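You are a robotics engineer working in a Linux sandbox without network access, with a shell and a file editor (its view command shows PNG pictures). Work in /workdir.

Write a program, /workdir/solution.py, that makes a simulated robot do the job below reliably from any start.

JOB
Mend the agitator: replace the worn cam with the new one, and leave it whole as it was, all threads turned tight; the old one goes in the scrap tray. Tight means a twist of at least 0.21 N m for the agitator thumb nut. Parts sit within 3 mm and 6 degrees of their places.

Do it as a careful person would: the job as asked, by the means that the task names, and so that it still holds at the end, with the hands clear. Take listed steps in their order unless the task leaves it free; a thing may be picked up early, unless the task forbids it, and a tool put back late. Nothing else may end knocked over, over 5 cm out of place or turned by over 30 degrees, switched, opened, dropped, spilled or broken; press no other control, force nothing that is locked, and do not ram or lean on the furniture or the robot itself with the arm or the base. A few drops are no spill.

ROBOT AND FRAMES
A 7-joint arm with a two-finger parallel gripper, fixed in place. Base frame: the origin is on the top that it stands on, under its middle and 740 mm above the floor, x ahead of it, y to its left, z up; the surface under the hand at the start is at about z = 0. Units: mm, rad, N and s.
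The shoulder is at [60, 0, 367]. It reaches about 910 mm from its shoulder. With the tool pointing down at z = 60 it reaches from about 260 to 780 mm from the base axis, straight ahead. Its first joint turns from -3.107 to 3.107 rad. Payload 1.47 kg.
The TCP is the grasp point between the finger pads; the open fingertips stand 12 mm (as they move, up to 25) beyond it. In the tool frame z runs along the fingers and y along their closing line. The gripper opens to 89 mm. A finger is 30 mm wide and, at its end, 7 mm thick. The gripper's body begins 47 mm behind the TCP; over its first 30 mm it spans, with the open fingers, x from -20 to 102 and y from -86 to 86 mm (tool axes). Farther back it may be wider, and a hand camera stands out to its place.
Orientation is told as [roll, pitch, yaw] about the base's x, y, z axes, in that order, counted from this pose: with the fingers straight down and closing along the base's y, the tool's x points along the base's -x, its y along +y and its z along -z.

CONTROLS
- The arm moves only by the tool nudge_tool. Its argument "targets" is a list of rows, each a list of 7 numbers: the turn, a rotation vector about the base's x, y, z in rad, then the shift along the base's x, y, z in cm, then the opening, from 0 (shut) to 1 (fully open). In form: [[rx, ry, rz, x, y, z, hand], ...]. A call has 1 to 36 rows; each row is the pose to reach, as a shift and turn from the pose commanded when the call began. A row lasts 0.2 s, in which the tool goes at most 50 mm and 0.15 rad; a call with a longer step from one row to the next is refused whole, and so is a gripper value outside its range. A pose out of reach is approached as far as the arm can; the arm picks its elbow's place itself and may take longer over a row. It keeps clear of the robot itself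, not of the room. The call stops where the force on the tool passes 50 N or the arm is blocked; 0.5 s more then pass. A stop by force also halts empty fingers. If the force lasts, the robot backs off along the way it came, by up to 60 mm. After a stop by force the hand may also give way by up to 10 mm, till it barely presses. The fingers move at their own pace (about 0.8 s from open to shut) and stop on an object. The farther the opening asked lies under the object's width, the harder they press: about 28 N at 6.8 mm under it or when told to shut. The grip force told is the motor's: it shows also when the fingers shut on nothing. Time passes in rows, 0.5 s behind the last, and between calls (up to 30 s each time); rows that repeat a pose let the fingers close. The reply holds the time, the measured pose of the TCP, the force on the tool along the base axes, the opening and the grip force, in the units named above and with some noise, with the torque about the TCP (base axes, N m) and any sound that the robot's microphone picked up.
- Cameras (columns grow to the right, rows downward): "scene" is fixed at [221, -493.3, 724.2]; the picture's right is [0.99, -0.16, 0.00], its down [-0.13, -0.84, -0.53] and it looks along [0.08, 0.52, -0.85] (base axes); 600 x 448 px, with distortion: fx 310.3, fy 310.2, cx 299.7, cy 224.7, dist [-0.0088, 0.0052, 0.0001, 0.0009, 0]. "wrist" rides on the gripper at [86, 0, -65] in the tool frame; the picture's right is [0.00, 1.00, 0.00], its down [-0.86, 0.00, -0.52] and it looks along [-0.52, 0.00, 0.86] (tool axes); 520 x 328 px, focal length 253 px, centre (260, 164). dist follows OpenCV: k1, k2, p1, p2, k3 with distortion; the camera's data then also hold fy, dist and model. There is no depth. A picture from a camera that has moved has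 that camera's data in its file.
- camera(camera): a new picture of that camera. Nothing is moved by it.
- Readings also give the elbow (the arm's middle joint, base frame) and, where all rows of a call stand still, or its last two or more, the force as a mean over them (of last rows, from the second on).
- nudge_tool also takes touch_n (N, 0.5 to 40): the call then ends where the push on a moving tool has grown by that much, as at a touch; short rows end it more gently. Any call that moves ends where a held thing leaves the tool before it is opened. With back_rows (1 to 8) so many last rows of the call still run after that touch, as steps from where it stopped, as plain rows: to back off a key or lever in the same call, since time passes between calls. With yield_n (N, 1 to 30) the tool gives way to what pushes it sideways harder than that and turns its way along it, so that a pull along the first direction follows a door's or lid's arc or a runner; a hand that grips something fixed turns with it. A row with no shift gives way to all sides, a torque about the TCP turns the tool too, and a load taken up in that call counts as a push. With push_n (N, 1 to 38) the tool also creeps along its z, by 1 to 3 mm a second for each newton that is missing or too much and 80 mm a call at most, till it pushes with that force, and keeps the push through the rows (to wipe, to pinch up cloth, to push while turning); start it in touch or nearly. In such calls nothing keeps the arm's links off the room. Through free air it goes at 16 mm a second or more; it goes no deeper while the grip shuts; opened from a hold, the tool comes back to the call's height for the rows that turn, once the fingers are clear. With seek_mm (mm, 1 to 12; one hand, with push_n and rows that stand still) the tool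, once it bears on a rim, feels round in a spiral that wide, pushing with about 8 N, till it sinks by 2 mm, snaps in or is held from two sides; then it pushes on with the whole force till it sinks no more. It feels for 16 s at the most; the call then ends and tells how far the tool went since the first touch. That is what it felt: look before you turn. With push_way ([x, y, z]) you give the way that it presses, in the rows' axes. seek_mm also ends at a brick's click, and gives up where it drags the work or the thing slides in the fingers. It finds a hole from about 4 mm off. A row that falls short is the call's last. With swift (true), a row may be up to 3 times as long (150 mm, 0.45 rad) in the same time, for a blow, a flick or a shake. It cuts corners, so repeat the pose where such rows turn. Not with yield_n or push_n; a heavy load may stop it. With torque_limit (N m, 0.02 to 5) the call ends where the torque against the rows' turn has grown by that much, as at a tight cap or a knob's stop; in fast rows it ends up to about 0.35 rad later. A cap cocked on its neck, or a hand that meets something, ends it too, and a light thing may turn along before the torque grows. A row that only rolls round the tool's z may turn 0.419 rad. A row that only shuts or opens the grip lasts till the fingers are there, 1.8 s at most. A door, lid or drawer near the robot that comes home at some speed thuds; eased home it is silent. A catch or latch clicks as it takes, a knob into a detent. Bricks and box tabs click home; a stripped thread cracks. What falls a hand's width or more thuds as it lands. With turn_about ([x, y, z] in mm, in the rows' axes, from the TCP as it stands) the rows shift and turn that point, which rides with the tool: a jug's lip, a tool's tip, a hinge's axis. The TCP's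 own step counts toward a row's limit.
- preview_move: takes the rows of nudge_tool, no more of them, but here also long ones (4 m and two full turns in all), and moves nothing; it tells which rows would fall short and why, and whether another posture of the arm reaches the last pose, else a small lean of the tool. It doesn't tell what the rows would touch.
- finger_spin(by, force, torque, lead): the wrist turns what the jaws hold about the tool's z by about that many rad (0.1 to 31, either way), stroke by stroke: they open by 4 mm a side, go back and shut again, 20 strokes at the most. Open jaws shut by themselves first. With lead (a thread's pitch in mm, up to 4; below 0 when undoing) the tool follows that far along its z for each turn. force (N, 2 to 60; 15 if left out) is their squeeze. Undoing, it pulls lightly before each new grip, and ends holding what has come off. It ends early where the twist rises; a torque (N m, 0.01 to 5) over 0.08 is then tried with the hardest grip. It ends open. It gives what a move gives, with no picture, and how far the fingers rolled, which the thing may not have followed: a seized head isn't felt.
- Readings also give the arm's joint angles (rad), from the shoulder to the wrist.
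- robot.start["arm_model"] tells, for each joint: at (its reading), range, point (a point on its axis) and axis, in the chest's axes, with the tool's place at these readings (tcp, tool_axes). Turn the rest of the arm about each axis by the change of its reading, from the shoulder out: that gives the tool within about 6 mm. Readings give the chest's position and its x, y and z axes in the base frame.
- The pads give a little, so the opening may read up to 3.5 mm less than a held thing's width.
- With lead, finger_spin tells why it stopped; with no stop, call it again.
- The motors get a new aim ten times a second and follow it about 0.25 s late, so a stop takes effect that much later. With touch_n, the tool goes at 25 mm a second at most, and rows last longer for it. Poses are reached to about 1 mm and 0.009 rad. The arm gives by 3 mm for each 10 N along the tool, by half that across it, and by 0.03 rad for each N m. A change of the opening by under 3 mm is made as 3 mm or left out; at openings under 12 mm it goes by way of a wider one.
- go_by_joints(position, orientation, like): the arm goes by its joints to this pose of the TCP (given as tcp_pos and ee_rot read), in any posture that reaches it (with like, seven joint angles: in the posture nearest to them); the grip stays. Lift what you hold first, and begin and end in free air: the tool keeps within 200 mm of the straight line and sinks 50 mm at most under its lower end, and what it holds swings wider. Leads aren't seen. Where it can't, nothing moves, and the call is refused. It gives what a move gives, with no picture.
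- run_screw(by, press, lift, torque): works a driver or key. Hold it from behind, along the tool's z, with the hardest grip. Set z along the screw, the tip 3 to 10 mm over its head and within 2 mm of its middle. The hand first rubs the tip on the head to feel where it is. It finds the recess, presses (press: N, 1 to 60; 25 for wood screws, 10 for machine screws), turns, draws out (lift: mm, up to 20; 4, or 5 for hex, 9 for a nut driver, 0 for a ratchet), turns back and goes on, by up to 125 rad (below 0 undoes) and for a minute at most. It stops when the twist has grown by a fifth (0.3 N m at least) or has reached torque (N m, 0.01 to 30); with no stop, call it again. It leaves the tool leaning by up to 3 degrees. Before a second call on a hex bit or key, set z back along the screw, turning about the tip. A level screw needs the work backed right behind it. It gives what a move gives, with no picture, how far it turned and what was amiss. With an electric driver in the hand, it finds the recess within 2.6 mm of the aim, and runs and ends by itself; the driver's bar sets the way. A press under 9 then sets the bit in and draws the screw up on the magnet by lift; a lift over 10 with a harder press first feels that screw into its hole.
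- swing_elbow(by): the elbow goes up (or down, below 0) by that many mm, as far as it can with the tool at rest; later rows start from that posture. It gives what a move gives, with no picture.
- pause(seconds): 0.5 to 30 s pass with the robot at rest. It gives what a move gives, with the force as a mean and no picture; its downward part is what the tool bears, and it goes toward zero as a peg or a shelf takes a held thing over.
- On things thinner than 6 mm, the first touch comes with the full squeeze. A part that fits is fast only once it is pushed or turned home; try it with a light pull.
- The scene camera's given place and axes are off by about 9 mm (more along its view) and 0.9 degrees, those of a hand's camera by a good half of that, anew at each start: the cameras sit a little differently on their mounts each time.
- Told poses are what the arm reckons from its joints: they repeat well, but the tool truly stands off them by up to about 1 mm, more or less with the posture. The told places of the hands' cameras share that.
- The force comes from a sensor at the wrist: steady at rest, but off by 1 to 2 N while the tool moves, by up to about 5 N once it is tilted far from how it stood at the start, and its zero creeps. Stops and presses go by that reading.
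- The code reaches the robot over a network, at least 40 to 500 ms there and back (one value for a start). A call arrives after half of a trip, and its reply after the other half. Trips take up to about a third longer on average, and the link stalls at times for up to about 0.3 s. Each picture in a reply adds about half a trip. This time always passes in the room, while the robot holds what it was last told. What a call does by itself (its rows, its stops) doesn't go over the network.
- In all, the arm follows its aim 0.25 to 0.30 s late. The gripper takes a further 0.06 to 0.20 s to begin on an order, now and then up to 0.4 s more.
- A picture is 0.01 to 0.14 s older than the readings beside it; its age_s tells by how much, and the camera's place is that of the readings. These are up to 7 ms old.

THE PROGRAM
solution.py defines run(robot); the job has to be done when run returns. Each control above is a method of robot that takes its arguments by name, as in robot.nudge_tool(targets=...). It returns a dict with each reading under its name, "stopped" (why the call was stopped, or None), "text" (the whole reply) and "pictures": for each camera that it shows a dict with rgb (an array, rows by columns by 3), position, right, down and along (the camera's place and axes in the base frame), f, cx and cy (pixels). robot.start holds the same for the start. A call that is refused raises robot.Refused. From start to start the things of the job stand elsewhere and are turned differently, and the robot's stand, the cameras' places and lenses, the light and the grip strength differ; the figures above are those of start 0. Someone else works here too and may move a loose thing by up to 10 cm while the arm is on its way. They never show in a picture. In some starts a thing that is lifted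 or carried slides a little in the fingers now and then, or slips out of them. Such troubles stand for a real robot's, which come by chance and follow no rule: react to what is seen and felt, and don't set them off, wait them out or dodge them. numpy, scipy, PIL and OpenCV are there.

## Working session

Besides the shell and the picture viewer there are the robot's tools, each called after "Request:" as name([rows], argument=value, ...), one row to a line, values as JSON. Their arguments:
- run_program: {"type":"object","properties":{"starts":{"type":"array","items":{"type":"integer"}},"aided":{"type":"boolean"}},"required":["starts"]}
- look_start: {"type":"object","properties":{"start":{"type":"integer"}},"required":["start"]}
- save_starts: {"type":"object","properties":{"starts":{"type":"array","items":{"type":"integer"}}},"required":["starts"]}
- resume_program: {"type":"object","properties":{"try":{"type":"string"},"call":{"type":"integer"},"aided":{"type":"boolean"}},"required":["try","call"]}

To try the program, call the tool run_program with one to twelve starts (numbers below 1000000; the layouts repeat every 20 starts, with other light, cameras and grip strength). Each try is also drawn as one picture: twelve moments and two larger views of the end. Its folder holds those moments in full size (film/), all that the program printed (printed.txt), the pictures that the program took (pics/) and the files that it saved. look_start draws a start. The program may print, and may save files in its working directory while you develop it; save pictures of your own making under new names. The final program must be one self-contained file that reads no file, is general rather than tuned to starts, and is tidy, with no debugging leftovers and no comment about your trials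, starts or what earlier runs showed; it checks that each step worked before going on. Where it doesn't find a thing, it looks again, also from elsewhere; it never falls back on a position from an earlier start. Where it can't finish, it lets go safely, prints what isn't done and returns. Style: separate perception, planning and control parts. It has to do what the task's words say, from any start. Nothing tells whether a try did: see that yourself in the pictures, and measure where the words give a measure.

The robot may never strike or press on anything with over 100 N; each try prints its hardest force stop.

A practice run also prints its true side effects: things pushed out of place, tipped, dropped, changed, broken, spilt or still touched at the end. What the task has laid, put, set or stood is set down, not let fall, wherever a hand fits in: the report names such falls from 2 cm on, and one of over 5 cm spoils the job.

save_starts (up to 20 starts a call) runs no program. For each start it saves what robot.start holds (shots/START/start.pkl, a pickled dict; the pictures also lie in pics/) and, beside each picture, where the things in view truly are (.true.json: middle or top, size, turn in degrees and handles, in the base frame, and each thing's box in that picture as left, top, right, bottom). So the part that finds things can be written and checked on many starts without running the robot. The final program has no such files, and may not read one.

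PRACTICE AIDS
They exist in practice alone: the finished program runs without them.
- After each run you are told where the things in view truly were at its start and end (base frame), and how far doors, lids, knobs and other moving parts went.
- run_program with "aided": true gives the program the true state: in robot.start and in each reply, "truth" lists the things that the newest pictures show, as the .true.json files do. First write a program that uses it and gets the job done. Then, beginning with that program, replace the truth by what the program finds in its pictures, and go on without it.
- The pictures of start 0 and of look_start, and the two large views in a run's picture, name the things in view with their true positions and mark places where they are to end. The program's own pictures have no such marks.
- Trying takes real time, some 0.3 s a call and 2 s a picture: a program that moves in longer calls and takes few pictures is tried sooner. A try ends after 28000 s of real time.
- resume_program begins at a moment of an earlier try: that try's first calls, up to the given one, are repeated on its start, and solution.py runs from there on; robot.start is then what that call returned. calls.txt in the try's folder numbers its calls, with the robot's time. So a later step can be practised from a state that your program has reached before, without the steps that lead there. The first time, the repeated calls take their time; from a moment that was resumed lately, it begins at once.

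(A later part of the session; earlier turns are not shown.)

Request:
run_program(starts=[1012,1013,1014,1015,1016,1017,1018,1019,1020,1021,1022,1023])

```text
start 1012: the program ran to its end; ended at 784 s after 456 calls; force stops 0; side effects: none; picture: runs/046_start1012/film.png
truly, at the start (base frame, mm): agitator base middle [318.0, -260.0, 86.0], turned -90.0 degrees; agitator auger middle [318.0, -260.0, 131.0], turned -90.0 degrees; new cam middle [320.0, -448.0, 17.0], turned 163.0 degrees; softener cup middle [318.0, -260.0, 214.0], turned -90.0 degrees; scrap top [414.0, 11.0, 4.0], turned -102.0 degrees
truly, at the end (base frame, mm): agitator base middle [318.0, -260.0, 86.0], turned -90.0 degrees; agitator auger middle [319.0, -260.0, 131.0], turned -90.0 degrees; softener cup middle [319.0, -260.0, 214.0], turned -91.0 degrees; worn cam middle [415.0, 9.0, 21.0], turned -34.0 degrees; scrap top [414.0, 11.0, 4.0], turned -102.0 degrees
The agitator is mended.

start 1013: the program ran to its end; ended at 945 s after 526 calls; force stops 0; side effects: none; picture: runs/046_start1013/film.png
truly, at the start (base frame, mm): agitator base middle [440.0, -318.0, 86.0], turned -180.0 degrees; agitator auger middle [440.0, -318.0, 131.0], turned -180.0 degrees; new cam middle [229.0, -246.0, 17.0], turned -20.0 degrees; softener cup middle [440.0, -318.0, 214.0], turned -180.0 degrees; scrap top [744.0, -176.0, 4.0], turned -168.0 degrees
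truly, at the end (base frame, mm): agitator base middle [440.0, -318.0, 86.0], turned 180.0 degrees; agitator auger middle [440.0, -318.0, 131.0], turned -179.0 degrees; softener cup middle [440.0, -318.0, 214.0], turned -176.0 degrees; worn cam middle [745.0, -178.0, 21.0], turned 165.0 degrees; scrap top [744.0, -176.0, 4.0], turned -168.0 degrees
The agitator is mended.

start 1014: the program ran to its end; ended at 694 s after 394 calls; force stops 0; side effects: none; picture: runs/046_start1014/film.png
truly, at the start (base frame, mm): agitator base middle [409.0, 41.0, 86.0], turned -45.0 degrees; agitator auger middle [409.0, 41.0, 131.0], turned -45.0 degrees; new cam middle [601.0, -175.0, 17.0], turned -74.0 degrees; softener cup middle [409.0, 41.0, 214.0], turned -45.0 degrees; scrap top [315.0, 271.0, 4.0], turned -63.0 degrees
truly, at the end (base frame, mm): agitator base middle [409.0, 41.0, 86.0], turned -45.0 degrees; agitator auger middle [410.0, 41.0, 131.0], turned -45.0 degrees; softener cup middle [410.0, 41.0, 214.0], turned -45.0 degrees; worn cam middle [315.0, 271.0, 21.0], turned 9.0 degrees; scrap top [315.0, 271.0, 4.0], turned -63.0 degrees; scrap tray middle [315.0, 271.0, 15.0], turned -63.0 degrees
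The agitator is mended.

start 1015: the program ran to its end; ended at 801 s after 468 calls; force stops 0; side effects: none; picture: runs/046_start1015/film.png
truly, at the start (base frame, mm): agitator base middle [168.0, -260.0, 86.0], turned -90.0 degrees; agitator auger middle [168.0, -260.0, 131.0], turned -90.0 degrees; new cam middle [202.0, -431.0, 17.0], turned 176.0 degrees; softener cup middle [168.0, -260.0, 214.0], turned -90.0 degrees; scrap top [267.0, -7.0, 4.0], turned -109.0 degrees
truly, at the end (base frame, mm): agitator base middle [168.0, -260.0, 86.0], turned -90.0 degrees; agitator auger middle [169.0, -261.0, 131.0], turned -90.0 degrees; softener cup middle [169.0, -261.0, 214.0], turned -90.0 degrees; worn cam middle [281.0, 1.0, 21.0], turned -56.0 degrees; scrap top [267.0, -7.0, 4.0], turned -109.0 degrees; scrap tray middle [267.0, -7.0, 15.0], turned -109.0 degrees
The agitator is mended.

start 1016: the program ran to its end; ended at 740 s after 437 calls; force stops 0; side effects: none; picture: runs/046_start1016/film.png
truly, at the start (base frame, mm): agitator base middle [560.0, 318.0, 86.0], turned 0.0 degrees; agitator auger middle [560.0, 318.0, 131.0], turned 0.0 degrees; new cam middle [761.0, 131.0, 17.0], turned 91.0 degrees; softener cup middle [560.0, 318.0, 214.0], turned 0.0 degrees; scrap top [316.0, 296.0, 4.0], turned 16.0 degrees
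truly, at the end (base frame, mm): agitator base middle [560.0, 318.0, 86.0], turned 0.0 degrees; agitator auger middle [560.0, 318.0, 131.0], turned 0.0 degrees; softener cup middle [560.0, 318.0, 214.0], turned 0.0 degrees; worn cam middle [313.0, 297.0, 21.0], turned 33.0 degrees; scrap top [316.0, 296.0, 4.0], turned 16.0 degrees; scrap tray middle [316.0, 296.0, 15.0], turned 16.0 degrees
The agitator is mended.

start 1017: the program ran to its end; ended at 897 s after 537 calls; force stops 0; side effects: none; picture: runs/046_start1017/film.png
truly, at the start (base frame, mm): agitator base middle [610.0, 168.0, 86.0], turned 0.0 degrees; agitator auger middle [610.0, 168.0, 131.0], turned 0.0 degrees; new cam middle [739.0, -50.0, 17.0], turned -166.0 degrees; softener cup middle [610.0, 168.0, 214.0], turned 0.0 degrees; scrap top [362.0, 62.0, 4.0], turned -9.0 degrees
truly, at the end (base frame, mm): agitator base middle [610.0, 168.0, 86.0], turned 0.0 degrees; agitator auger middle [611.0, 168.0, 131.0], turned -1.0 degrees; softener cup middle [611.0, 168.0, 214.0], turned 2.0 degrees; worn cam middle [360.0, 64.0, 21.0], turned 49.0 degrees; scrap top [362.0, 62.0, 4.0], turned -9.0 degrees; scrap tray middle [362.0, 62.0, 15.0], turned -9.0 degrees
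The agitator is mended.

start 1018: the program ran to its end; ended at 700 s after 408 calls; force stops 0; side effects: none; picture: runs/046_start1018/film.png
truly, at the start (base frame, mm): agitator base middle [318.0, -160.0, 86.0], turned -90.0 degrees; agitator auger middle [318.0, -160.0, 131.0], turned -90.0 degrees; new cam middle [226.0, -436.0, 17.0], turned 51.0 degrees; softener cup middle [318.0, -160.0, 214.0], turned -90.0 degrees; scrap top [389.0, 196.0, 4.0], turned -88.0 degrees
truly, at the end (base frame, mm): agitator base middle [318.0, -160.0, 86.0], turned -90.0 degrees; agitator auger middle [319.0, -159.0, 131.0], turned -90.0 degrees; softener cup middle [319.0, -159.0, 214.0], turned -90.0 degrees; worn cam middle [390.0, 194.0, 21.0], turned -59.0 degrees; scrap top [389.0, 196.0, 4.0], turned -88.0 degrees
The agitator is mended.

start 1019: the program ran to its end; ended at 716 s after 394 calls; force stops 0; side effects: none; picture: runs/046_start1019/film.png
truly, at the start (base frame, mm): agitator base middle [218.0, -260.0, 86.0], turned -90.0 degrees; agitator auger middle [218.0, -260.0, 131.0], turned -90.0 degrees; new cam middle [209.0, -514.0, 17.0], turned -65.0 degrees; softener cup middle [218.0, -260.0, 214.0], turned -90.0 degrees; scrap top [304.0, -23.0, 4.0], turned -81.0 degrees
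truly, at the end (base frame, mm): agitator base middle [218.0, -260.0, 86.0], turned -90.0 degrees; agitator auger middle [218.0, -261.0, 131.0], turned -90.0 degrees; softener cup middle [218.0, -261.0, 214.0], turned -88.0 degrees; worn cam middle [305.0, -24.0, 21.0], turned -42.0 degrees; scrap top [304.0, -23.0, 4.0], turned -81.0 degrees; scrap tray middle [304.0, -23.0, 15.0], turned -81.0 degrees
The agitator is mended.

start 1020: the program ran to its end; ended at 2601 s after 1497 calls; force stops 0; side effects: none; picture: runs/046_start1020/film.png
truly, at the start (base frame, mm): agitator base middle [318.0, -160.0, 86.0], turned -90.0 degrees; agitator auger middle [318.0, -160.0, 131.0], turned -90.0 degrees; new cam middle [342.0, -390.0, 17.0], turned 63.0 degrees; softener cup middle [318.0, -160.0, 214.0], turned -90.0 degrees; scrap top [231.0, 85.0, 4.0], turned -97.0 degrees; leaflet middle [560.0, -480.0, 133.0], turned -100.0 degrees
truly, at the end (base frame, mm): agitator base middle [317.0, -160.0, 86.0], turned -90.0 degrees; agitator auger middle [318.0, -160.0, 131.0], turned -90.0 degrees; softener cup middle [318.0, -160.0, 214.0], turned 49.0 degrees; worn cam middle [234.0, 99.0, 21.0], turned -43.0 degrees; scrap top [231.0, 85.0, 4.0], turned -97.0 degrees; scrap tray middle [231.0, 85.0, 15.0], turned -97.0 degrees
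The agitator is mended.

start 1021: the program ran to its end; ended at 699 s after 417 calls; force stops 0; side effects: none; picture: runs/046_start1021/film.png
truly, at the start (base frame, mm): agitator base middle [268.0, 490.0, 86.0], turned -90.0 degrees; agitator auger middle [268.0, 490.0, 131.0], turned -90.0 degrees; new cam middle [287.0, 322.0, 17.0], turned -179.0 degrees; softener cup middle [268.0, 490.0, 214.0], turned -90.0 degrees; scrap top [119.0, 713.0, 4.0], turned -61.0 degrees
truly, at the end (base frame, mm): agitator base middle [268.0, 490.0, 86.0], turned -90.0 degrees; agitator auger middle [268.0, 490.0, 131.0], turned -90.0 degrees; softener cup middle [268.0, 490.0, 214.0], turned -91.0 degrees; worn cam middle [127.0, 701.0, 21.0], turned -96.0 degrees; scrap top [119.0, 713.0, 4.0], turned -61.0 degrees; scrap tray middle [119.0, 713.0, 15.0], turned -61.0 degrees
The agitator is mended.

start 1022: the program ran to its end; ended at 872 s after 492 calls; force stops 0; side effects: none; picture: runs/046_start1022/film.png
truly, at the start (base frame, mm): agitator base middle [318.0, -560.0, 86.0], turned -90.0 degrees; agitator auger middle [318.0, -560.0, 131.0], turned -90.0 degrees; new cam middle [232.0, -766.0, 17.0], turned -20.0 degrees; softener cup middle [318.0, -560.0, 214.0], turned -90.0 degrees; scrap top [278.0, -259.0, 4.0], turned -55.0 degrees
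truly, at the end (base frame, mm): agitator base middle [318.0, -560.0, 86.0], turned -90.0 degrees; agitator auger middle [318.0, -561.0, 131.0], turned -90.0 degrees; softener cup middle [318.0, -561.0, 214.0], turned -90.0 degrees; worn cam middle [281.0, -259.0, 21.0], turned -32.0 degrees; scrap top [278.0, -259.0, 4.0], turned -55.0 degrees
The agitator is mended.

start 1023: the program ran to its end; ended at 882 s after 413 calls; force stops 0; side effects: none; picture: runs/046_start1023/film.png
truly, at the start (base frame, mm): agitator base middle [490.0, -268.0, 86.0], turned -180.0 degrees; agitator auger middle [490.0, -268.0, 131.0], turned -180.0 degrees; new cam middle [309.0, -202.0, 17.0], turned -31.0 degrees; softener cup middle [490.0, -268.0, 214.0], turned -180.0 degrees; scrap top [755.0, -163.0, 4.0], turned 161.0 degrees
truly, at the end (base frame, mm): agitator base middle [490.0, -268.0, 86.0], turned -180.0 degrees; agitator auger middle [491.0, -268.0, 131.0], turned 180.0 degrees; softener cup middle [491.0, -268.0, 214.0], turned -180.0 degrees; worn cam middle [741.0, -160.0, 21.0], turned -105.0 degrees; scrap top [755.0, -163.0, 4.0], turned 161.0 degrees; leaflet middle [250.0, -528.0, 133.0], turned 174.0 degrees
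The agitator is mended.
```

View /workdir/runs/046_start1020/film.png

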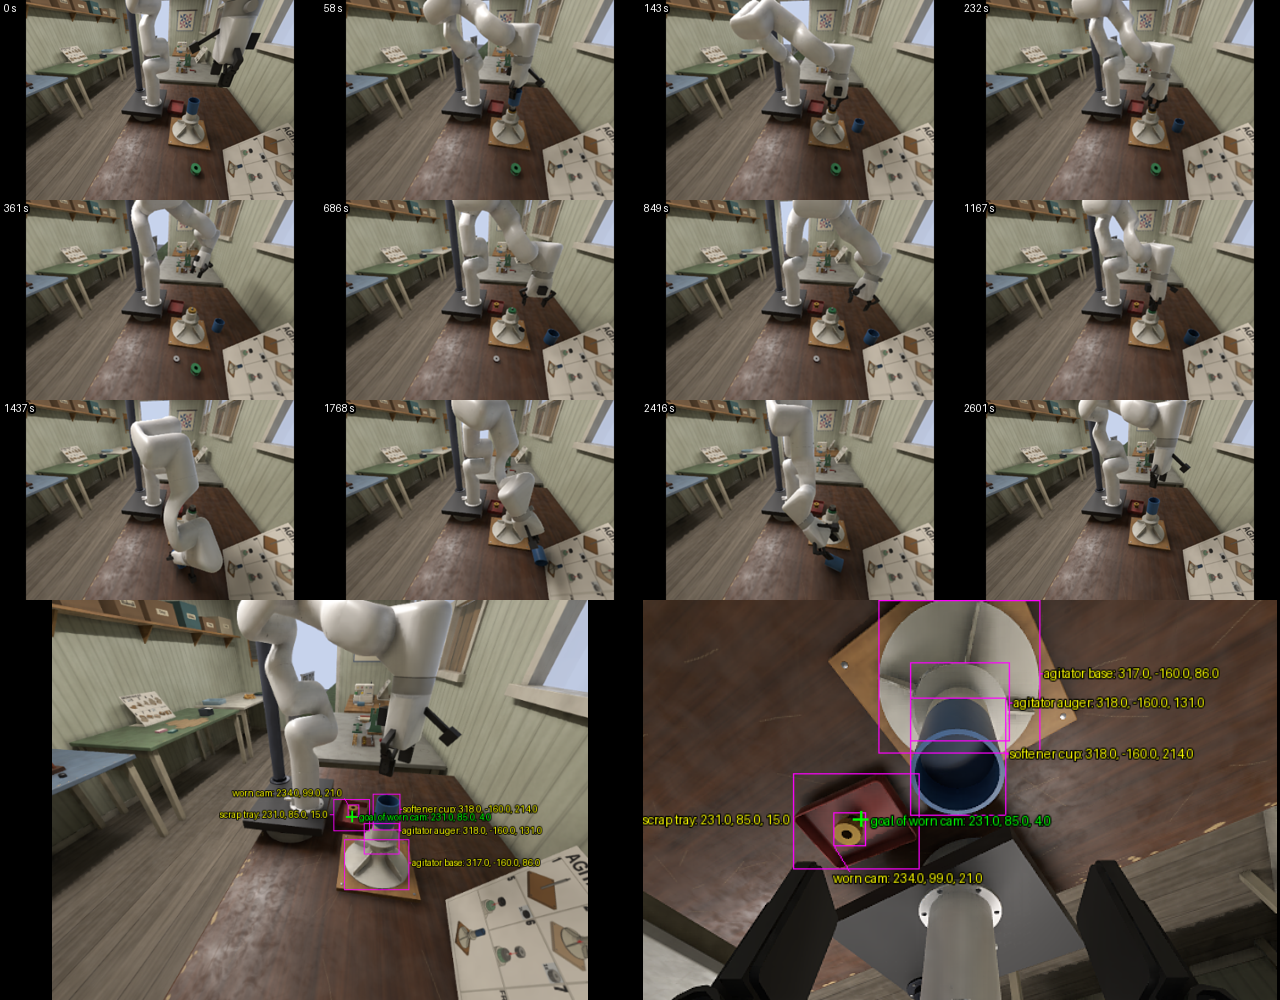

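```bash
cd /workdir/runs/046_start1020 && ls; cat printed.txt | cut -c1-300; ls pics | wc -l; sed -n '1,3p' calls.txt | cut -c1-250; cat ../../dev/sheet.py; df -h /workdir | tail -1
```

```text
calls.txt
film
film.png
pics
printed.txt
solution.py
The agitator is mended.
362
1 1.3 s nudge_tool
2 2.8 s nudge_tool
3 3.7 s nudge_tool
import sys,cv2,numpy as np
run,out,cols,sc=sys.argv[1],sys.argv[2],int(sys.argv[3]),float(sys.argv[4]); ims=[]
for n in sys.argv[5:]:
    im=cv2.imread(f'/workdir/runs/{run}/pics/{int(n):03d}_wrist.png'); im=cv2.resize(im,None,fx=sc,fy=sc,interpolation=cv2.INTER_AREA if sc<1 else cv2.INTER_CUBIC)
    cv2.putText(im,n,(3,14),0,0.5,(0,255,255),1); ims.append(im)
while len(ims)%cols: ims.append(ims[0]*0)
cv2.imwrite(out,np.vstack([np.hstack(ims[k:k+cols]) for k in range(0,len(ims),cols)]))
/dev/vda        252G  4.2G   77G   6% /
```

```bash
cd /workdir && grep camera runs/046_start1020/calls.txt | awk '{printf "%d:%d ", NR, $2}' | cut -c1-2000; ls runs/046_start1020/pics | head -6; ls runs/046_start1020/pics | tail -2
```

```text
1:3 2:8 3:12 4:16 5:19 6:27 7:31 8:34 9:56 10:65 11:75 12:260 13:271 14:280 15:298 16:307 17:316 18:322 19:326 20:328 21:334 22:345 23:353 24:363 25:373 26:377 27:385 28:398 29:403 30:411 31:416 32:422 33:425 34:432 35:452 36:459 37:466 38:477 39:494 40:501 41:508 42:518 43:527 44:533 45:541 46:547 47:555 48:589 49:599 50:606 51:613 52:619 53:627 54:670 55:679 56:687 57:724 58:732 59:740 60:781 61:790 62:797 63:835 64:842 65:850 66:889 67:898 68:906 69:932 70:941 71:947 72:953 73:959 74:966 75:976 76:983 77:989 78:1000 79:1010 80:1173 81:1179 82:1186 83:1192 84:1199 85:1206 86:1212 87:1219 88:1230 89:1239 90:1247 91:1276 92:1284 93:1298 94:1307 95:1313 96:1318 97:1326 98:1341 99:1347 100:1354 101:1365 102:1373 103:1381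 104:1386 105:1394 106:1402 107:1434 108:1451 109:1458 110:1465 111:1488 112:1505 113:1511 114:1518 115:1555 116:1561 117:1568 118:1579 119:1587 120:1594 121:1600 122:1607 123:1615 124:1654 125:1663 126:1671 127:1714 128:1723 129:1730 130:1775 131:1785 132:1792 133:1842 134:1850 135:1859 136:1901 137:1910 138:1918 139:1972 140:1981 141:1988 142:2005 143:2012 144:2020 145:2061 146:2070 147:2077 148:2122 149:2131 150:2139 151:2183 152:2193 153:2200 154:2244 155:2253 156:2260 157:2292 158:2307 159:2314 160:2321 161:2352 162:2361 163:2367 164:2405 165:2422 166:2428 167:2435 168:2459 169:2476 170:2483 171:2490 172:2515 173:2524 174:2531 175:2548 176:2555 177:2563 178:2580 179:2599 
000_scene.json
000_scene.png
000_wrist.json
000_wrist.png
004_wrist.json
004_wrist.png
994_wrist.json
994_wrist.png
```

```bash
cd /workdir && N=$(grep camera runs/046_start1020/calls.txt | awk '$2>1190 && $2<2030 {printf "%d ", $1}'); python3 dev/sheet.py 046_start1020 pics/s1020a.png 8 0.42 $N
```

```text
[ WARN:0@0.017] global loadsave.cpp:275 findDecoder imread_('/workdir/runs/046_start1020/pics/685_wrist.png'): can't open/read file: check file path/integrity
Traceback (most recent call last):
  File "/workdir/dev/sheet.py", line 4, in <module>
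    im=cv2.imread(f'/workdir/runs/{run}/pics/{int(n):03d}_wrist.png'); im=cv2.resize(im,None,fx=sc,fy=sc,interpolation=cv2.INTER_AREA if sc<1 else cv2.INTER_CUBIC)
                                                                          ~~~~~~~~~~^^^^^^^^^^^^^^^^^^^^^^^^^^^^^^^^^^^^^^^^^^^^^^^^^^^^^^^^^^^^^^^^^^^^^^^^^^^^^^^
cv2.error: OpenCV(4.12.0) /io/opencv/modules/imgproc/src/resize.cpp:4208: error: (-215:Assertion failed) !ssize.empty() in function 'resize'
```

View /workdir/pics/s1020a.png

```text
The path /workdir/pics/s1020a.png does not exist. Please provide a valid path.
```

```bash
cd /workdir && N=$(ls runs/046_start1020/pics | grep wrist.png | sed 's/_.*//' | sort -n | sed -n '84,147p' | sed 's/^0*//' | tr '\n' ' '); echo $N; python3 dev/sheet.py 046_start1020 pics/s1020a.png 8 0.42 $N
```

```text
743 748 753 758 763 769 775 781 795 800 809 815 821 826 831 841 846 851 857 863 869 873 879 885 900 911 916 921 934 944 949 955 973 978 983 988 994 1001 1005 1011 1017 1033 1039 1045 1063 1069 1075 1095 1101 1107 1126 1132 1138 1159 1165 1171 1199 1205 1211 1219 1225 1231 1249 1256
```

View /workdir/pics/s1020a.png

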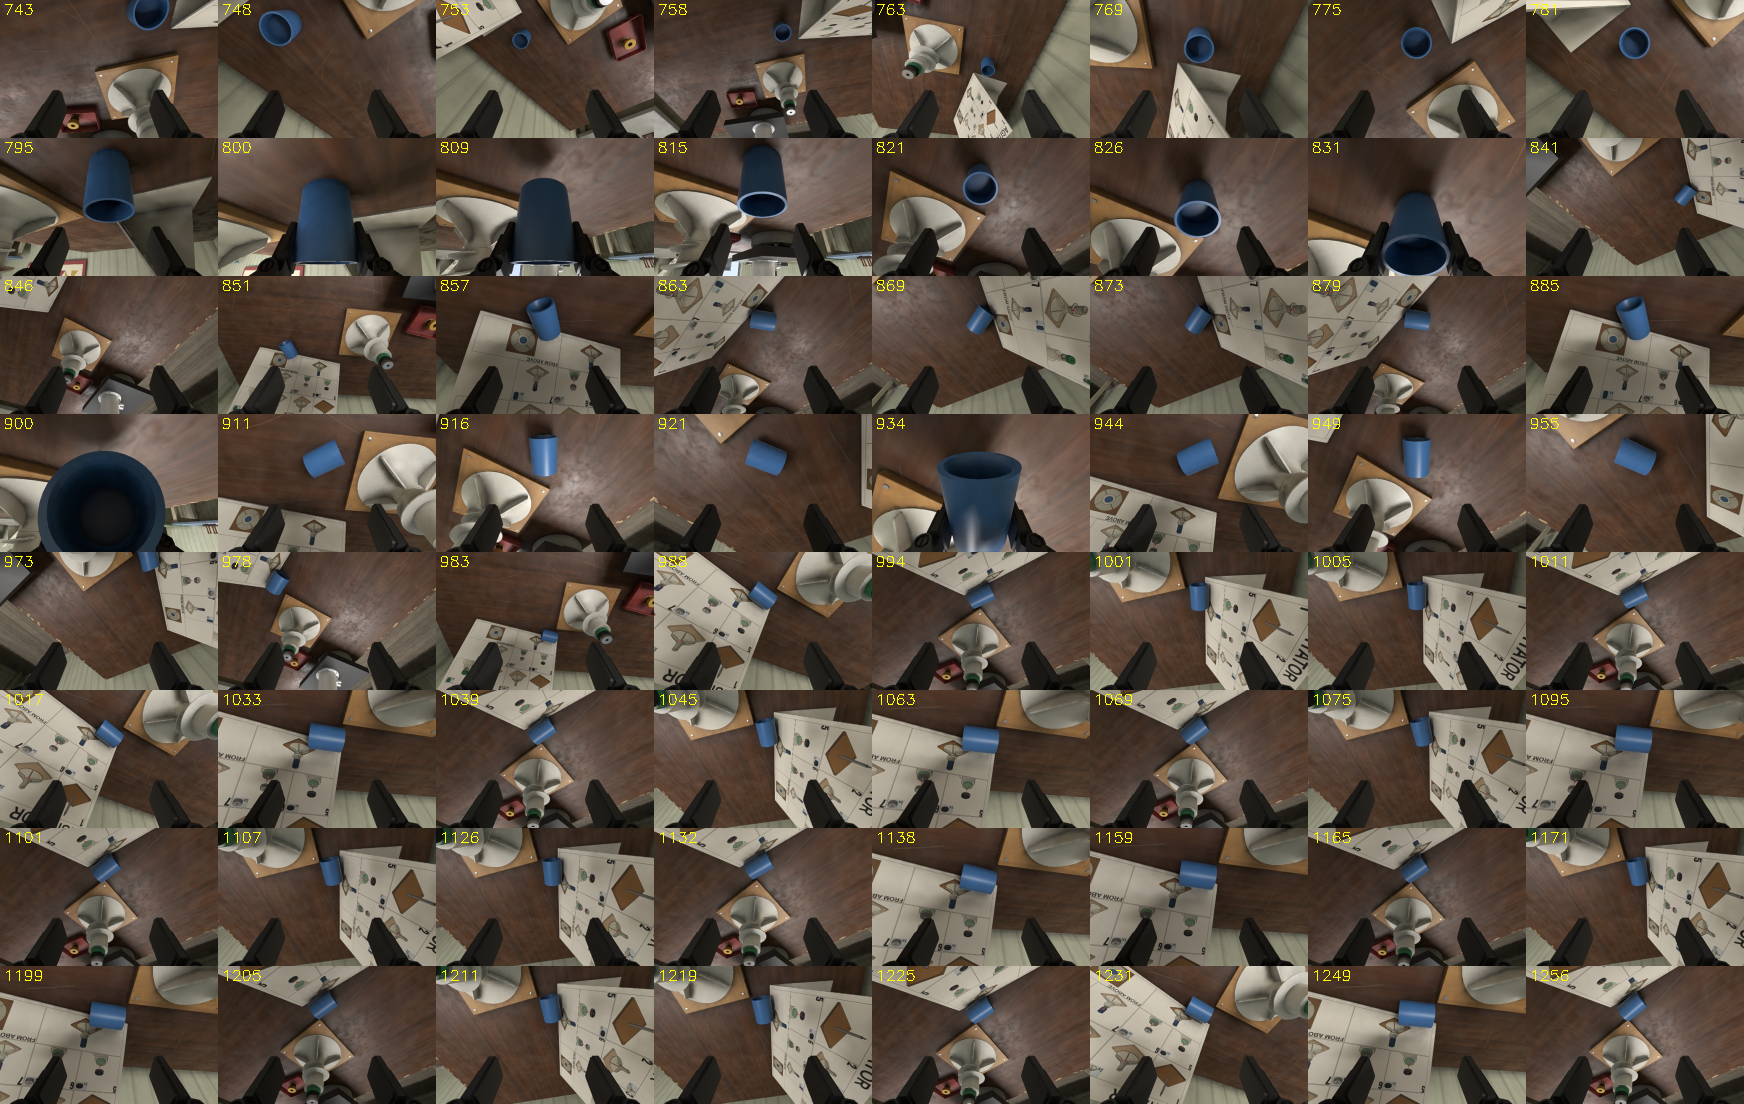

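```bash
cd /workdir && N=$(ls runs/046_start1020/pics | grep wrist.png | sed 's/_.*//' | sort -n | sed -n '148,180p' | sed 's/^0*//' | tr '\n' ' '); python3 dev/sheet.py 046_start1020 pics/s1020b.png 8 0.42 $N; N=$(ls runs/046_start1020/pics | grep wrist.png | sed 's/_.*//' | sort -n | sed -n '39,78p' | sed 's/^0*//' | tr '\n' ' '); python3 dev/sheet.py 046_start1020 pics/s1020c.png 8 0.42 $N; cat dev/gym.py | head -60; cat dev/corner.py
```

```text
_GYM=dict(p=0.4,held=None,left=None,rng=None,n=0,most=4,parts=None)
_send=Arm.send
def _gsend(self,steps,**o):
    m=_STATE['m']; G=_GYM
    if G['rng'] is None: G['rng']=np.random.default_rng(int(np.asarray(self.robot.start['pictures']['wrist']['rgb']).sum()))
    if m.held is not G['held']:
        G['held']=m.held
        G['left']=int(G['rng'].integers(6,20)) if m.held and G['n']<G['most'] and G['rng'].random()<G['p'] and (not G['parts'] or m.held in G['parts']) else None
    if G['left'] is not None and m.held and not o and _ins.stack(0)[1].function=='move':
        if len(steps)>=G['left']:
            rows=self.rows(steps[:G['left']]); last=rows[-1]; G['left']=None; G['n']+=1
            wide=last[:6]+[min(1,(self.width+4)/89)]
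            r=self.robot.nudge_tool(targets=rows+[wide,wide,last,last,last]); r['stopped']='gym drop'
            _log('!!! GYM DROP',m.held.name,r['tcp_pos']); print('drop',m.held.name,round(r['tcp_pos'][2]),end='; ')
            self.take_reply(r); return True
        G['left']-=len(steps)
    return _send(self,steps,**o)
Arm.send=_gsend
def _run(robot):
    m=Mender(robot); rng=np.random.default_rng(int(np.asarray(robot.start['pictures']['wrist']['rgb']).sum()))
    m.persist(m.survey); m.persist(lambda:m.remove(CUP))
    for part in (NUT,SEAL):
        m.persist(lambda:m.lift_off(part) if part in m.fitted else m.fetch(part))
        for k in range(3):
            try:
                for t in range(12):
                    r=rng.uniform(62,88); side=rng.choice([-1,1])
                    a=m.bench.board.yaw+np.pi/4+rng.integers(4)*np.pi/2+side*np.arcsin((part.radius+rng.uniform(3,12))/r)
                    spot=at_height(m.axis+r*heading(a),66.0+4*t)
                    with suppress(Trouble):
                        p=m.approach(m.bench.plan_puts(part,m.grip,m.arm.width,[(0,spot)]),'test'); break
                m.arm.lower(p.position[2],5.0)
                m.bench.poses[part]=standing(part,m.axis,230.); m.held=None; m.arm.jaws(m.arm.width+12); m.arm.rise(40.)
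                _log('!!! PLACED',part.name,spot)
                m.lose(part)
                m.persist(lambda:m.fetch(part))
                print(part.name[:4],'ok',end='; ')
            except Trouble as e:
                print(part.name,'FAIL',e)
                if 'slipped' not in str(e): return
                m.clear_hand(); m.persist(lambda:m.fetch(part))
        m.park()
```

View /workdir/pics/s1020b.png

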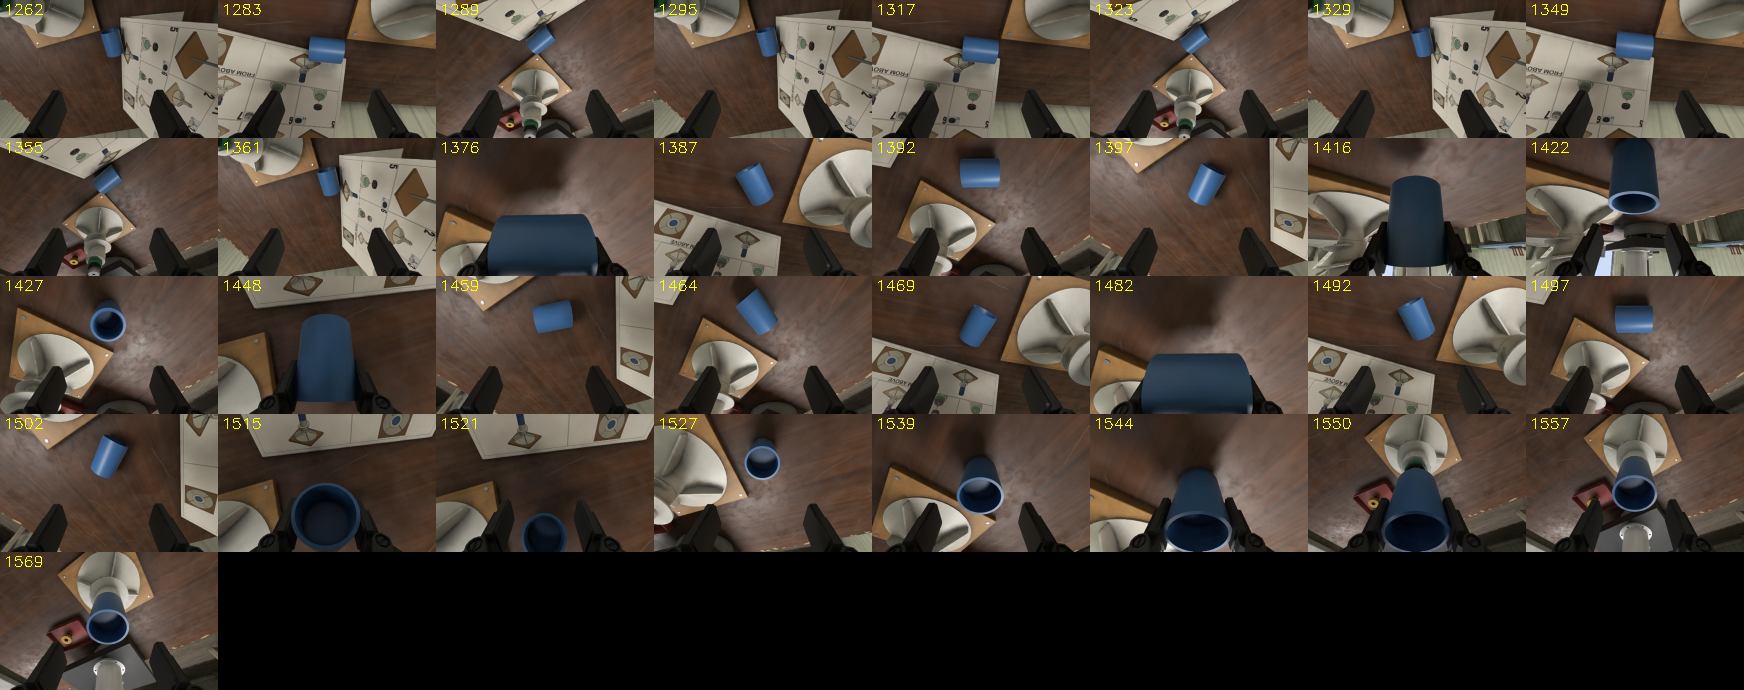

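View /workdir/pics/s1020c.png

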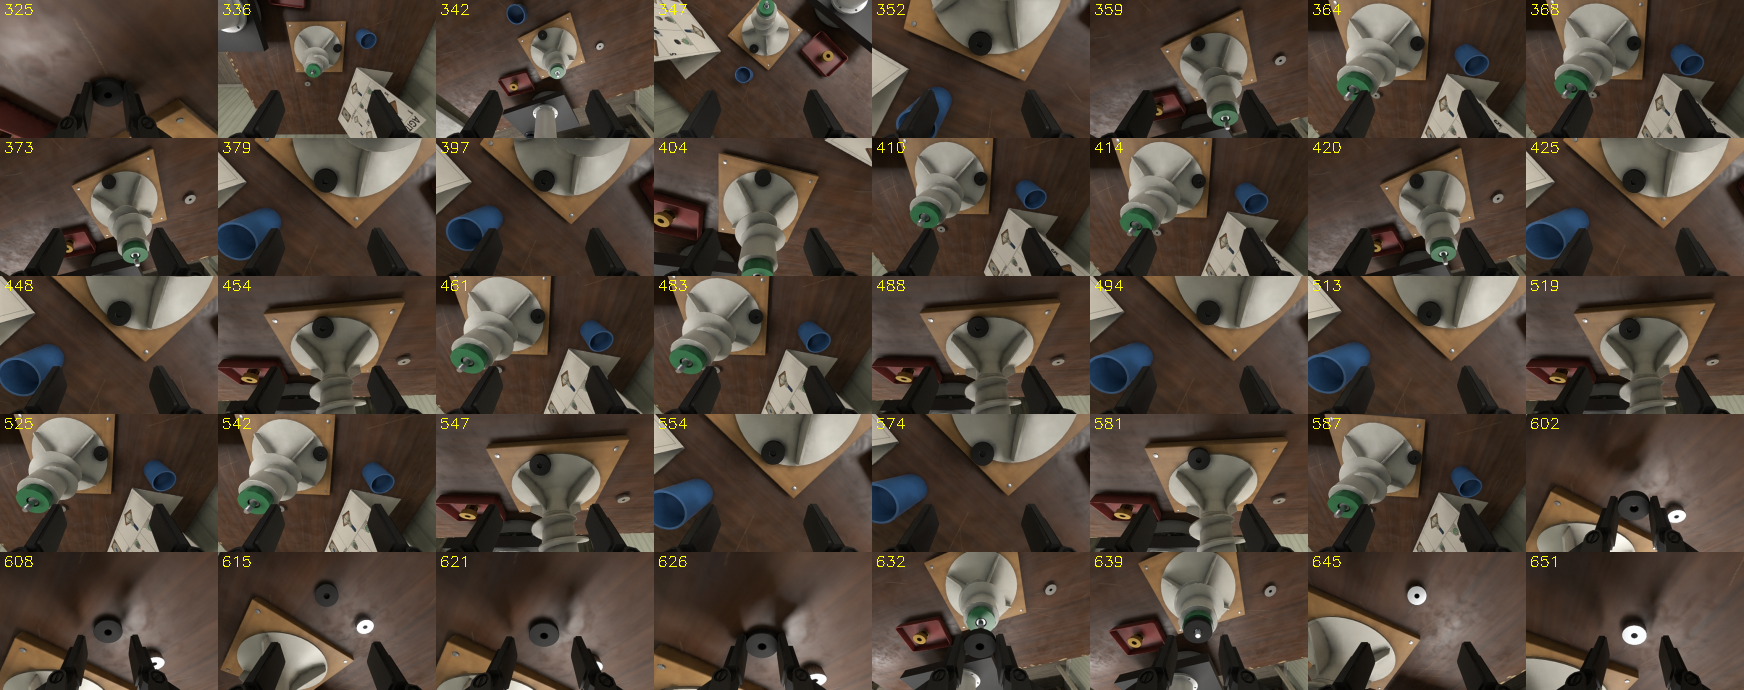

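Request:
run_program(starts=[1024,1025,1026,1027,1028,1029,1030,1031,1032,1033,1034,1035])

```text
start 1024: the program ran to its end; ended at 720 s after 391 calls; force stops 0; side effects: none; picture: runs/047_start1024/film.png
truly, at the start (base frame, mm): agitator base middle [465.0, 15.0, 86.0], turned -135.0 degrees; agitator auger middle [465.0, 15.0, 131.0], turned -135.0 degrees; new cam middle [309.0, -147.0, 17.0], turned -114.0 degrees; softener cup middle [465.0, 15.0, 214.0], turned -135.0 degrees; scrap top [720.0, 259.0, 4.0], turned -111.0 degrees
truly, at the end (base frame, mm): agitator base middle [465.0, 16.0, 86.0], turned -135.0 degrees; agitator auger middle [466.0, 15.0, 131.0], turned -135.0 degrees; softener cup middle [466.0, 15.0, 214.0], turned -135.0 degrees; worn cam middle [721.0, 259.0, 21.0], turned -140.0 degrees
The agitator is mended.

start 1025: the program ran to its end; ended at 969 s after 519 calls; force stops 0; side effects: none; picture: runs/047_start1025/film.png
truly, at the start (base frame, mm): agitator base middle [460.0, 318.0, 86.0], turned 0.0 degrees; agitator auger middle [460.0, 318.0, 131.0], turned 0.0 degrees; new cam middle [711.0, 167.0, 17.0], turned -67.0 degrees; softener cup middle [460.0, 318.0, 214.0], turned 0.0 degrees; scrap top [222.0, 393.0, 4.0], turned 35.0 degrees
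truly, at the end (base frame, mm): agitator base middle [460.0, 318.0, 86.0], turned 0.0 degrees; agitator auger middle [461.0, 318.0, 131.0], turned 0.0 degrees; softener cup middle [461.0, 318.0, 214.0], turned -4.0 degrees; worn cam middle [222.0, 394.0, 21.0], turned 68.0 degrees; scrap top [222.0, 393.0, 4.0], turned 35.0 degrees; scrap tray middle [222.0, 393.0, 15.0], turned 35.0 degrees
The agitator is mended.

start 1026: the program ran to its end; ended at 686 s after 384 calls; force stops 0; side effects: none; picture: runs/047_start1026/film.png
truly, at the start (base frame, mm): agitator base middle [409.0, 41.0, 86.0], turned -45.0 degrees; agitator auger middle [409.0, 41.0, 131.0], turned -45.0 degrees; softener cup middle [409.0, 41.0, 214.0], turned -45.0 degrees; scrap top [255.0, 326.0, 4.0], turned -58.0 degrees; scrap tray middle [255.0, 326.0, 15.0], turned -58.0 degrees
truly, at the end (base frame, mm): agitator base middle [409.0, 41.0, 86.0], turned -45.0 degrees; agitator auger middle [409.0, 41.0, 131.0], turned -45.0 degrees; softener cup middle [409.0, 41.0, 214.0], turned -45.0 degrees; worn cam middle [257.0, 326.0, 21.0], turned 23.0 degrees; scrap top [255.0, 326.0, 4.0], turned -58.0 degrees
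The agitator is mended.

start 1027: the program ran to its end; ended at 937 s after 553 calls; force stops 0; side effects: none; picture: runs/047_start1027/film.png
truly, at the start (base frame, mm): agitator base middle [460.0, 318.0, 86.0], turned 0.0 degrees; agitator auger middle [460.0, 318.0, 131.0], turned 0.0 degrees; new cam middle [692.0, 188.0, 17.0], turned -18.0 degrees; softener cup middle [460.0, 318.0, 214.0], turned 0.0 degrees; scrap top [126.0, 343.0, 4.0], turned 0.0 degrees
truly, at the end (base frame, mm): agitator base middle [460.0, 318.0, 86.0], turned 0.0 degrees; agitator auger middle [461.0, 318.0, 131.0], turned 0.0 degrees; softener cup middle [461.0, 318.0, 214.0], turned -6.0 degrees; worn cam middle [133.0, 345.0, 21.0], turned 41.0 degrees; scrap top [126.0, 343.0, 4.0], turned 0.0 degrees
The agitator is mended.

start 1028: the program ran to its end; ended at 739 s after 407 calls; force stops 0; side effects: none; picture: runs/047_start1028/film.png
truly, at the start (base frame, mm): agitator base middle [536.0, 228.0, 86.0], turned -135.0 degrees; agitator auger middle [536.0, 228.0, 131.0], turned -135.0 degrees; new cam middle [324.0, 144.0, 17.0], turned -36.0 degrees; softener cup middle [536.0, 228.0, 214.0], turned -135.0 degrees; scrap top [624.0, 494.0, 4.0], turned -171.0 degrees
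truly, at the end (base frame, mm): agitator base middle [536.0, 228.0, 86.0], turned -135.0 degrees; agitator auger middle [537.0, 228.0, 131.0], turned -135.0 degrees; softener cup middle [537.0, 228.0, 214.0], turned -135.0 degrees; worn cam middle [613.0, 479.0, 21.0], turned -66.0 degrees; scrap top [624.0, 494.0, 4.0], turned -171.0 degrees; scrap tray middle [624.0, 494.0, 15.0], turned -171.0 degrees
The agitator is mended.

start 1029: the program ran to its end; ended at 727 s after 450 calls; force stops 0; side effects: none; picture: runs/047_start1029/film.png
truly, at the start (base frame, mm): agitator base middle [510.0, 268.0, 86.0], turned 0.0 degrees; agitator auger middle [510.0, 268.0, 131.0], turned 0.0 degrees; new cam middle [795.0, 69.0, 17.0], turned -61.0 degrees; softener cup middle [510.0, 268.0, 214.0], turned 0.0 degrees; scrap top [266.0, 173.0, 4.0], turned 23.0 degrees
truly, at the end (base frame, mm): agitator base middle [510.0, 268.0, 86.0], turned 0.0 degrees; agitator auger middle [511.0, 268.0, 131.0], turned 0.0 degrees; softener cup middle [511.0, 268.0, 214.0], turned 0.0 degrees; worn cam middle [280.0, 182.0, 21.0], turned -68.0 degrees; scrap top [266.0, 173.0, 4.0], turned 23.0 degrees; scrap tray middle [266.0, 173.0, 15.0], turned 23.0 degrees
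The agitator is mended.

start 1030: the program ran to its end; ended at 702 s after 396 calls; force stops 0; side effects: none; picture: runs/047_start1030/film.png
truly, at the start (base frame, mm): agitator base middle [409.0, 41.0, 86.0], turned -45.0 degrees; agitator auger middle [409.0, 41.0, 131.0], turned -45.0 degrees; new cam middle [561.0, -266.0, 17.0], turned -54.0 degrees; softener cup middle [409.0, 41.0, 214.0], turned -45.0 degrees; scrap top [221.0, 271.0, 4.0], turned -51.0 degrees
truly, at the end (base frame, mm): agitator base middle [409.0, 41.0, 86.0], turned -45.0 degrees; agitator auger middle [409.0, 41.0, 131.0], turned -45.0 degrees; softener cup middle [409.0, 41.0, 214.0], turned -45.0 degrees; worn cam middle [222.0, 270.0, 21.0], turned 22.0 degrees; scrap top [221.0, 271.0, 4.0], turned -51.0 degrees
The agitator is mended.

start 1031: the program ran to its end; ended at 808 s after 454 calls; force stops 0; side effects: none; picture: runs/047_start1031/film.png
truly, at the start (base frame, mm): agitator base middle [338.0, -30.0, 86.0], turned -45.0 degrees; agitator auger middle [338.0, -30.0, 131.0], turned -45.0 degrees; new cam middle [387.0, -265.0, 17.0], turned -69.0 degrees; softener cup middle [338.0, -30.0, 214.0], turned -45.0 degrees; scrap top [171.0, 247.0, 4.0], turned -66.0 degrees
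truly, at the end (base frame, mm): agitator base middle [338.0, -30.0, 86.0], turned -45.0 degrees; agitator auger middle [339.0, -30.0, 131.0], turned -45.0 degrees; softener cup middle [339.0, -30.0, 214.0], turned -47.0 degrees; worn cam middle [173.0, 245.0, 21.0], turned 11.0 degrees; scrap top [171.0, 247.0, 4.0], turned -66.0 degrees
The agitator is mended.

start 1032: the program ran to its end; ended at 754 s after 385 calls; force stops 0; side effects: none; picture: runs/047_start1032/film.png
truly, at the start (base frame, mm): agitator base middle [318.0, -260.0, 86.0], turned -90.0 degrees; agitator auger middle [318.0, -260.0, 131.0], turned -90.0 degrees; new cam middle [320.0, -448.0, 17.0], turned 163.0 degrees; softener cup middle [318.0, -260.0, 214.0], turned -90.0 degrees; scrap top [414.0, 11.0, 4.0], turned -102.0 degrees
truly, at the end (base frame, mm): agitator base middle [318.0, -260.0, 86.0], turned -90.0 degrees; agitator auger middle [318.0, -260.0, 131.0], turned -90.0 degrees; softener cup middle [318.0, -260.0, 214.0], turned -90.0 degrees; worn cam middle [414.0, 9.0, 21.0], turned -50.0 degrees; scrap top [414.0, 11.0, 4.0], turned -102.0 degrees
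The agitator is mended.

start 1033: the program ran to its end; ended at 720 s after 396 calls; force stops 0; side effects: none; picture: runs/047_start1033/film.png
truly, at the start (base frame, mm): agitator base middle [440.0, -318.0, 86.0], turned -180.0 degrees; agitator auger middle [440.0, -318.0, 131.0], turned -180.0 degrees; new cam middle [229.0, -246.0, 17.0], turned -20.0 degrees; softener cup middle [440.0, -318.0, 214.0], turned -180.0 degrees; scrap top [744.0, -176.0, 4.0], turned -168.0 degrees
truly, at the end (base frame, mm): agitator base middle [440.0, -318.0, 86.0], turned 180.0 degrees; agitator auger middle [440.0, -318.0, 131.0], turned 180.0 degrees; softener cup middle [440.0, -318.0, 214.0], turned -180.0 degrees; worn cam middle [745.0, -179.0, 21.0], turned -175.0 degrees; scrap top [744.0, -176.0, 4.0], turned -168.0 degrees
The agitator is mended.

start 1034: the program ran to its end; ended at 722 s after 399 calls; force stops 0; side effects: none; picture: runs/047_start1034/film.png
truly, at the start (base frame, mm): agitator base middle [409.0, 41.0, 86.0], turned -45.0 degrees; agitator auger middle [409.0, 41.0, 131.0], turned -45.0 degrees; new cam middle [601.0, -175.0, 17.0], turned -74.0 degrees; softener cup middle [409.0, 41.0, 214.0], turned -45.0 degrees; scrap top [315.0, 271.0, 4.0], turned -63.0 degrees; scrap tray middle [315.0, 271.0, 15.0], turned -63.0 degrees
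truly, at the end (base frame, mm): agitator base middle [409.0, 41.0, 86.0], turned -45.0 degrees; agitator auger middle [410.0, 40.0, 131.0], turned -45.0 degrees; softener cup middle [410.0, 40.0, 214.0], turned -45.0 degrees; worn cam middle [315.0, 271.0, 21.0], turned 9.0 degrees; scrap top [315.0, 271.0, 4.0], turned -63.0 degrees; scrap tray middle [315.0, 271.0, 15.0], turned -63.0 degrees
The agitator is mended.

start 1035: the program ran to its end; ended at 1758 s after 893 calls; force stops 0; side effects: none; picture: runs/047_start1035/film.png
truly, at the start (base frame, mm): agitator base middle [168.0, -260.0, 86.0], turned -90.0 degrees; agitator auger middle [168.0, -260.0, 131.0], turned -90.0 degrees; new cam middle [202.0, -431.0, 17.0], turned 176.0 degrees; softener cup middle [168.0, -260.0, 214.0], turned -90.0 degrees; scrap top [267.0, -7.0, 4.0], turned -109.0 degrees; leaflet middle [417.0, -586.0, 133.0], turned -98.0 degrees
truly, at the end (base frame, mm): agitator base middle [168.0, -260.0, 86.0], turned -90.0 degrees; agitator auger middle [168.0, -260.0, 131.0], turned -90.0 degrees; softener cup middle [168.0, -260.0, 214.0], turned -90.0 degrees; worn cam middle [285.0, 0.0, 21.0], turned -57.0 degrees; scrap top [267.0, -7.0, 4.0], turned -109.0 degrees; scrap tray middle [267.0, -7.0, 15.0], turned -109.0 degrees
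The agitator is mended.
```

```bash
cd /workdir && for d in runs/04[67]_*; do echo -n "${d##*t}:$(grep -c pause $d/calls.txt) "; done; echo; cat > dev/verify.py <<'E'
import sys,glob,cv2,numpy as np,json
tiles=[]
for d in sorted(sum((glob.glob(f'/workdir/runs/{r}_*') for r in sys.argv[2:]),[])):
    ns=sorted(int(p.split('/')[-1].split('_')[0]) for p in glob.glob(d+'/pics/*_wrist.png'))[1:]
    ts=[float(l.split()[1]) for l in open(d+'/calls.txt') if 'camera' in l]
    gaps=np.diff(ts); k=max(np.argsort(gaps)[-2:])+1
    im=cv2.imread(f'{d}/pics/{ns[k]:03d}_wrist.png')[70:260,175:345]
    im=cv2.resize(im,None,fx=1.2,fy=1.2,interpolation=cv2.INTER_CUBIC); cv2.putText(im,d[-4:],(3,14),0,0.5,(0,255,255),1); tiles.append(im)
while len(tiles)%8: tiles.append(tiles[0]*0)
cv2.imwrite(sys.argv[1],np.vstack([np.hstack(tiles[k:k+8]) for k in range(0,len(tiles),8)]))
E
python3 dev/verify.py pics/verify.png 046 047
```

```text
1012:0 1013:2 1014:0 1015:1 1016:0 1017:2 1018:0 1019:0 1020:5 1021:0 1022:0 1023:0 1024:0 1025:1 1026:0 1027:0 1028:0 1029:0 1030:0 1031:0 1032:0 1033:0 1034:0 1035:4 
```

View /workdir/pics/verify.png

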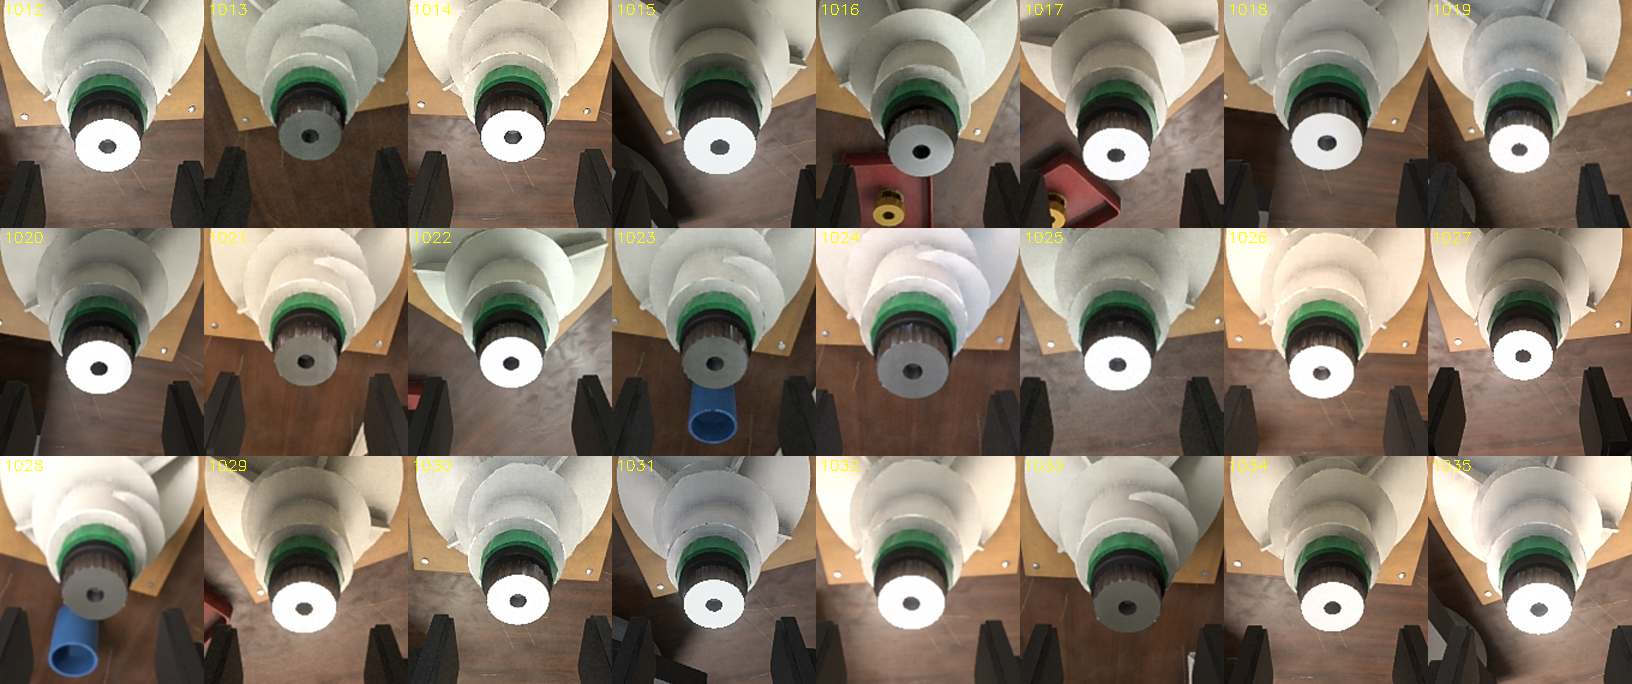

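```bash
cd /workdir && cat > dev/mishaps.py <<'E'
import sys,glob,cv2,numpy as np
rows=[]
for d in sys.argv[2:]:
    d=glob.glob(f'/workdir/runs/{d}')[0]
    ns=sorted(int(p.split('/')[-1].split('_')[0]) for p in glob.glob(d+'/pics/*_wrist.png'))[1:]
    k=0
    for l in open(d+'/calls.txt'):
        if 'camera' in l: k+=1
        if 'pause' in l:
            t=[]
            for j in (k-1,k,k+1,k+3):
                im=cv2.resize(cv2.imread(f'{d}/pics/{ns[min(j,len(ns)-1)]:03d}_wrist.png'),None,fx=.42,fy=.42,interpolation=cv2.INTER_AREA)
                cv2.putText(im,f'{d[-4:]} #{l.split()[0]} {l.split()[1]}s' if j<k else str(ns[min(j,len(ns)-1)]),(3,14),0,0.5,(0,255,255),1); t.append(im)
            rows.append(np.hstack(t))
if len(rows)%2: rows.append(rows[0]*0)
cv2.imwrite(sys.argv[1],np.vstack([np.hstack(rows[k:k+2]) for k in range(0,len(rows),2)]))
E
python3 dev/mishaps.py pics/mis.png 046_start1013 046_start1015 046_start1017 047_start1025 047_start1035
```

```text
(no output)
```

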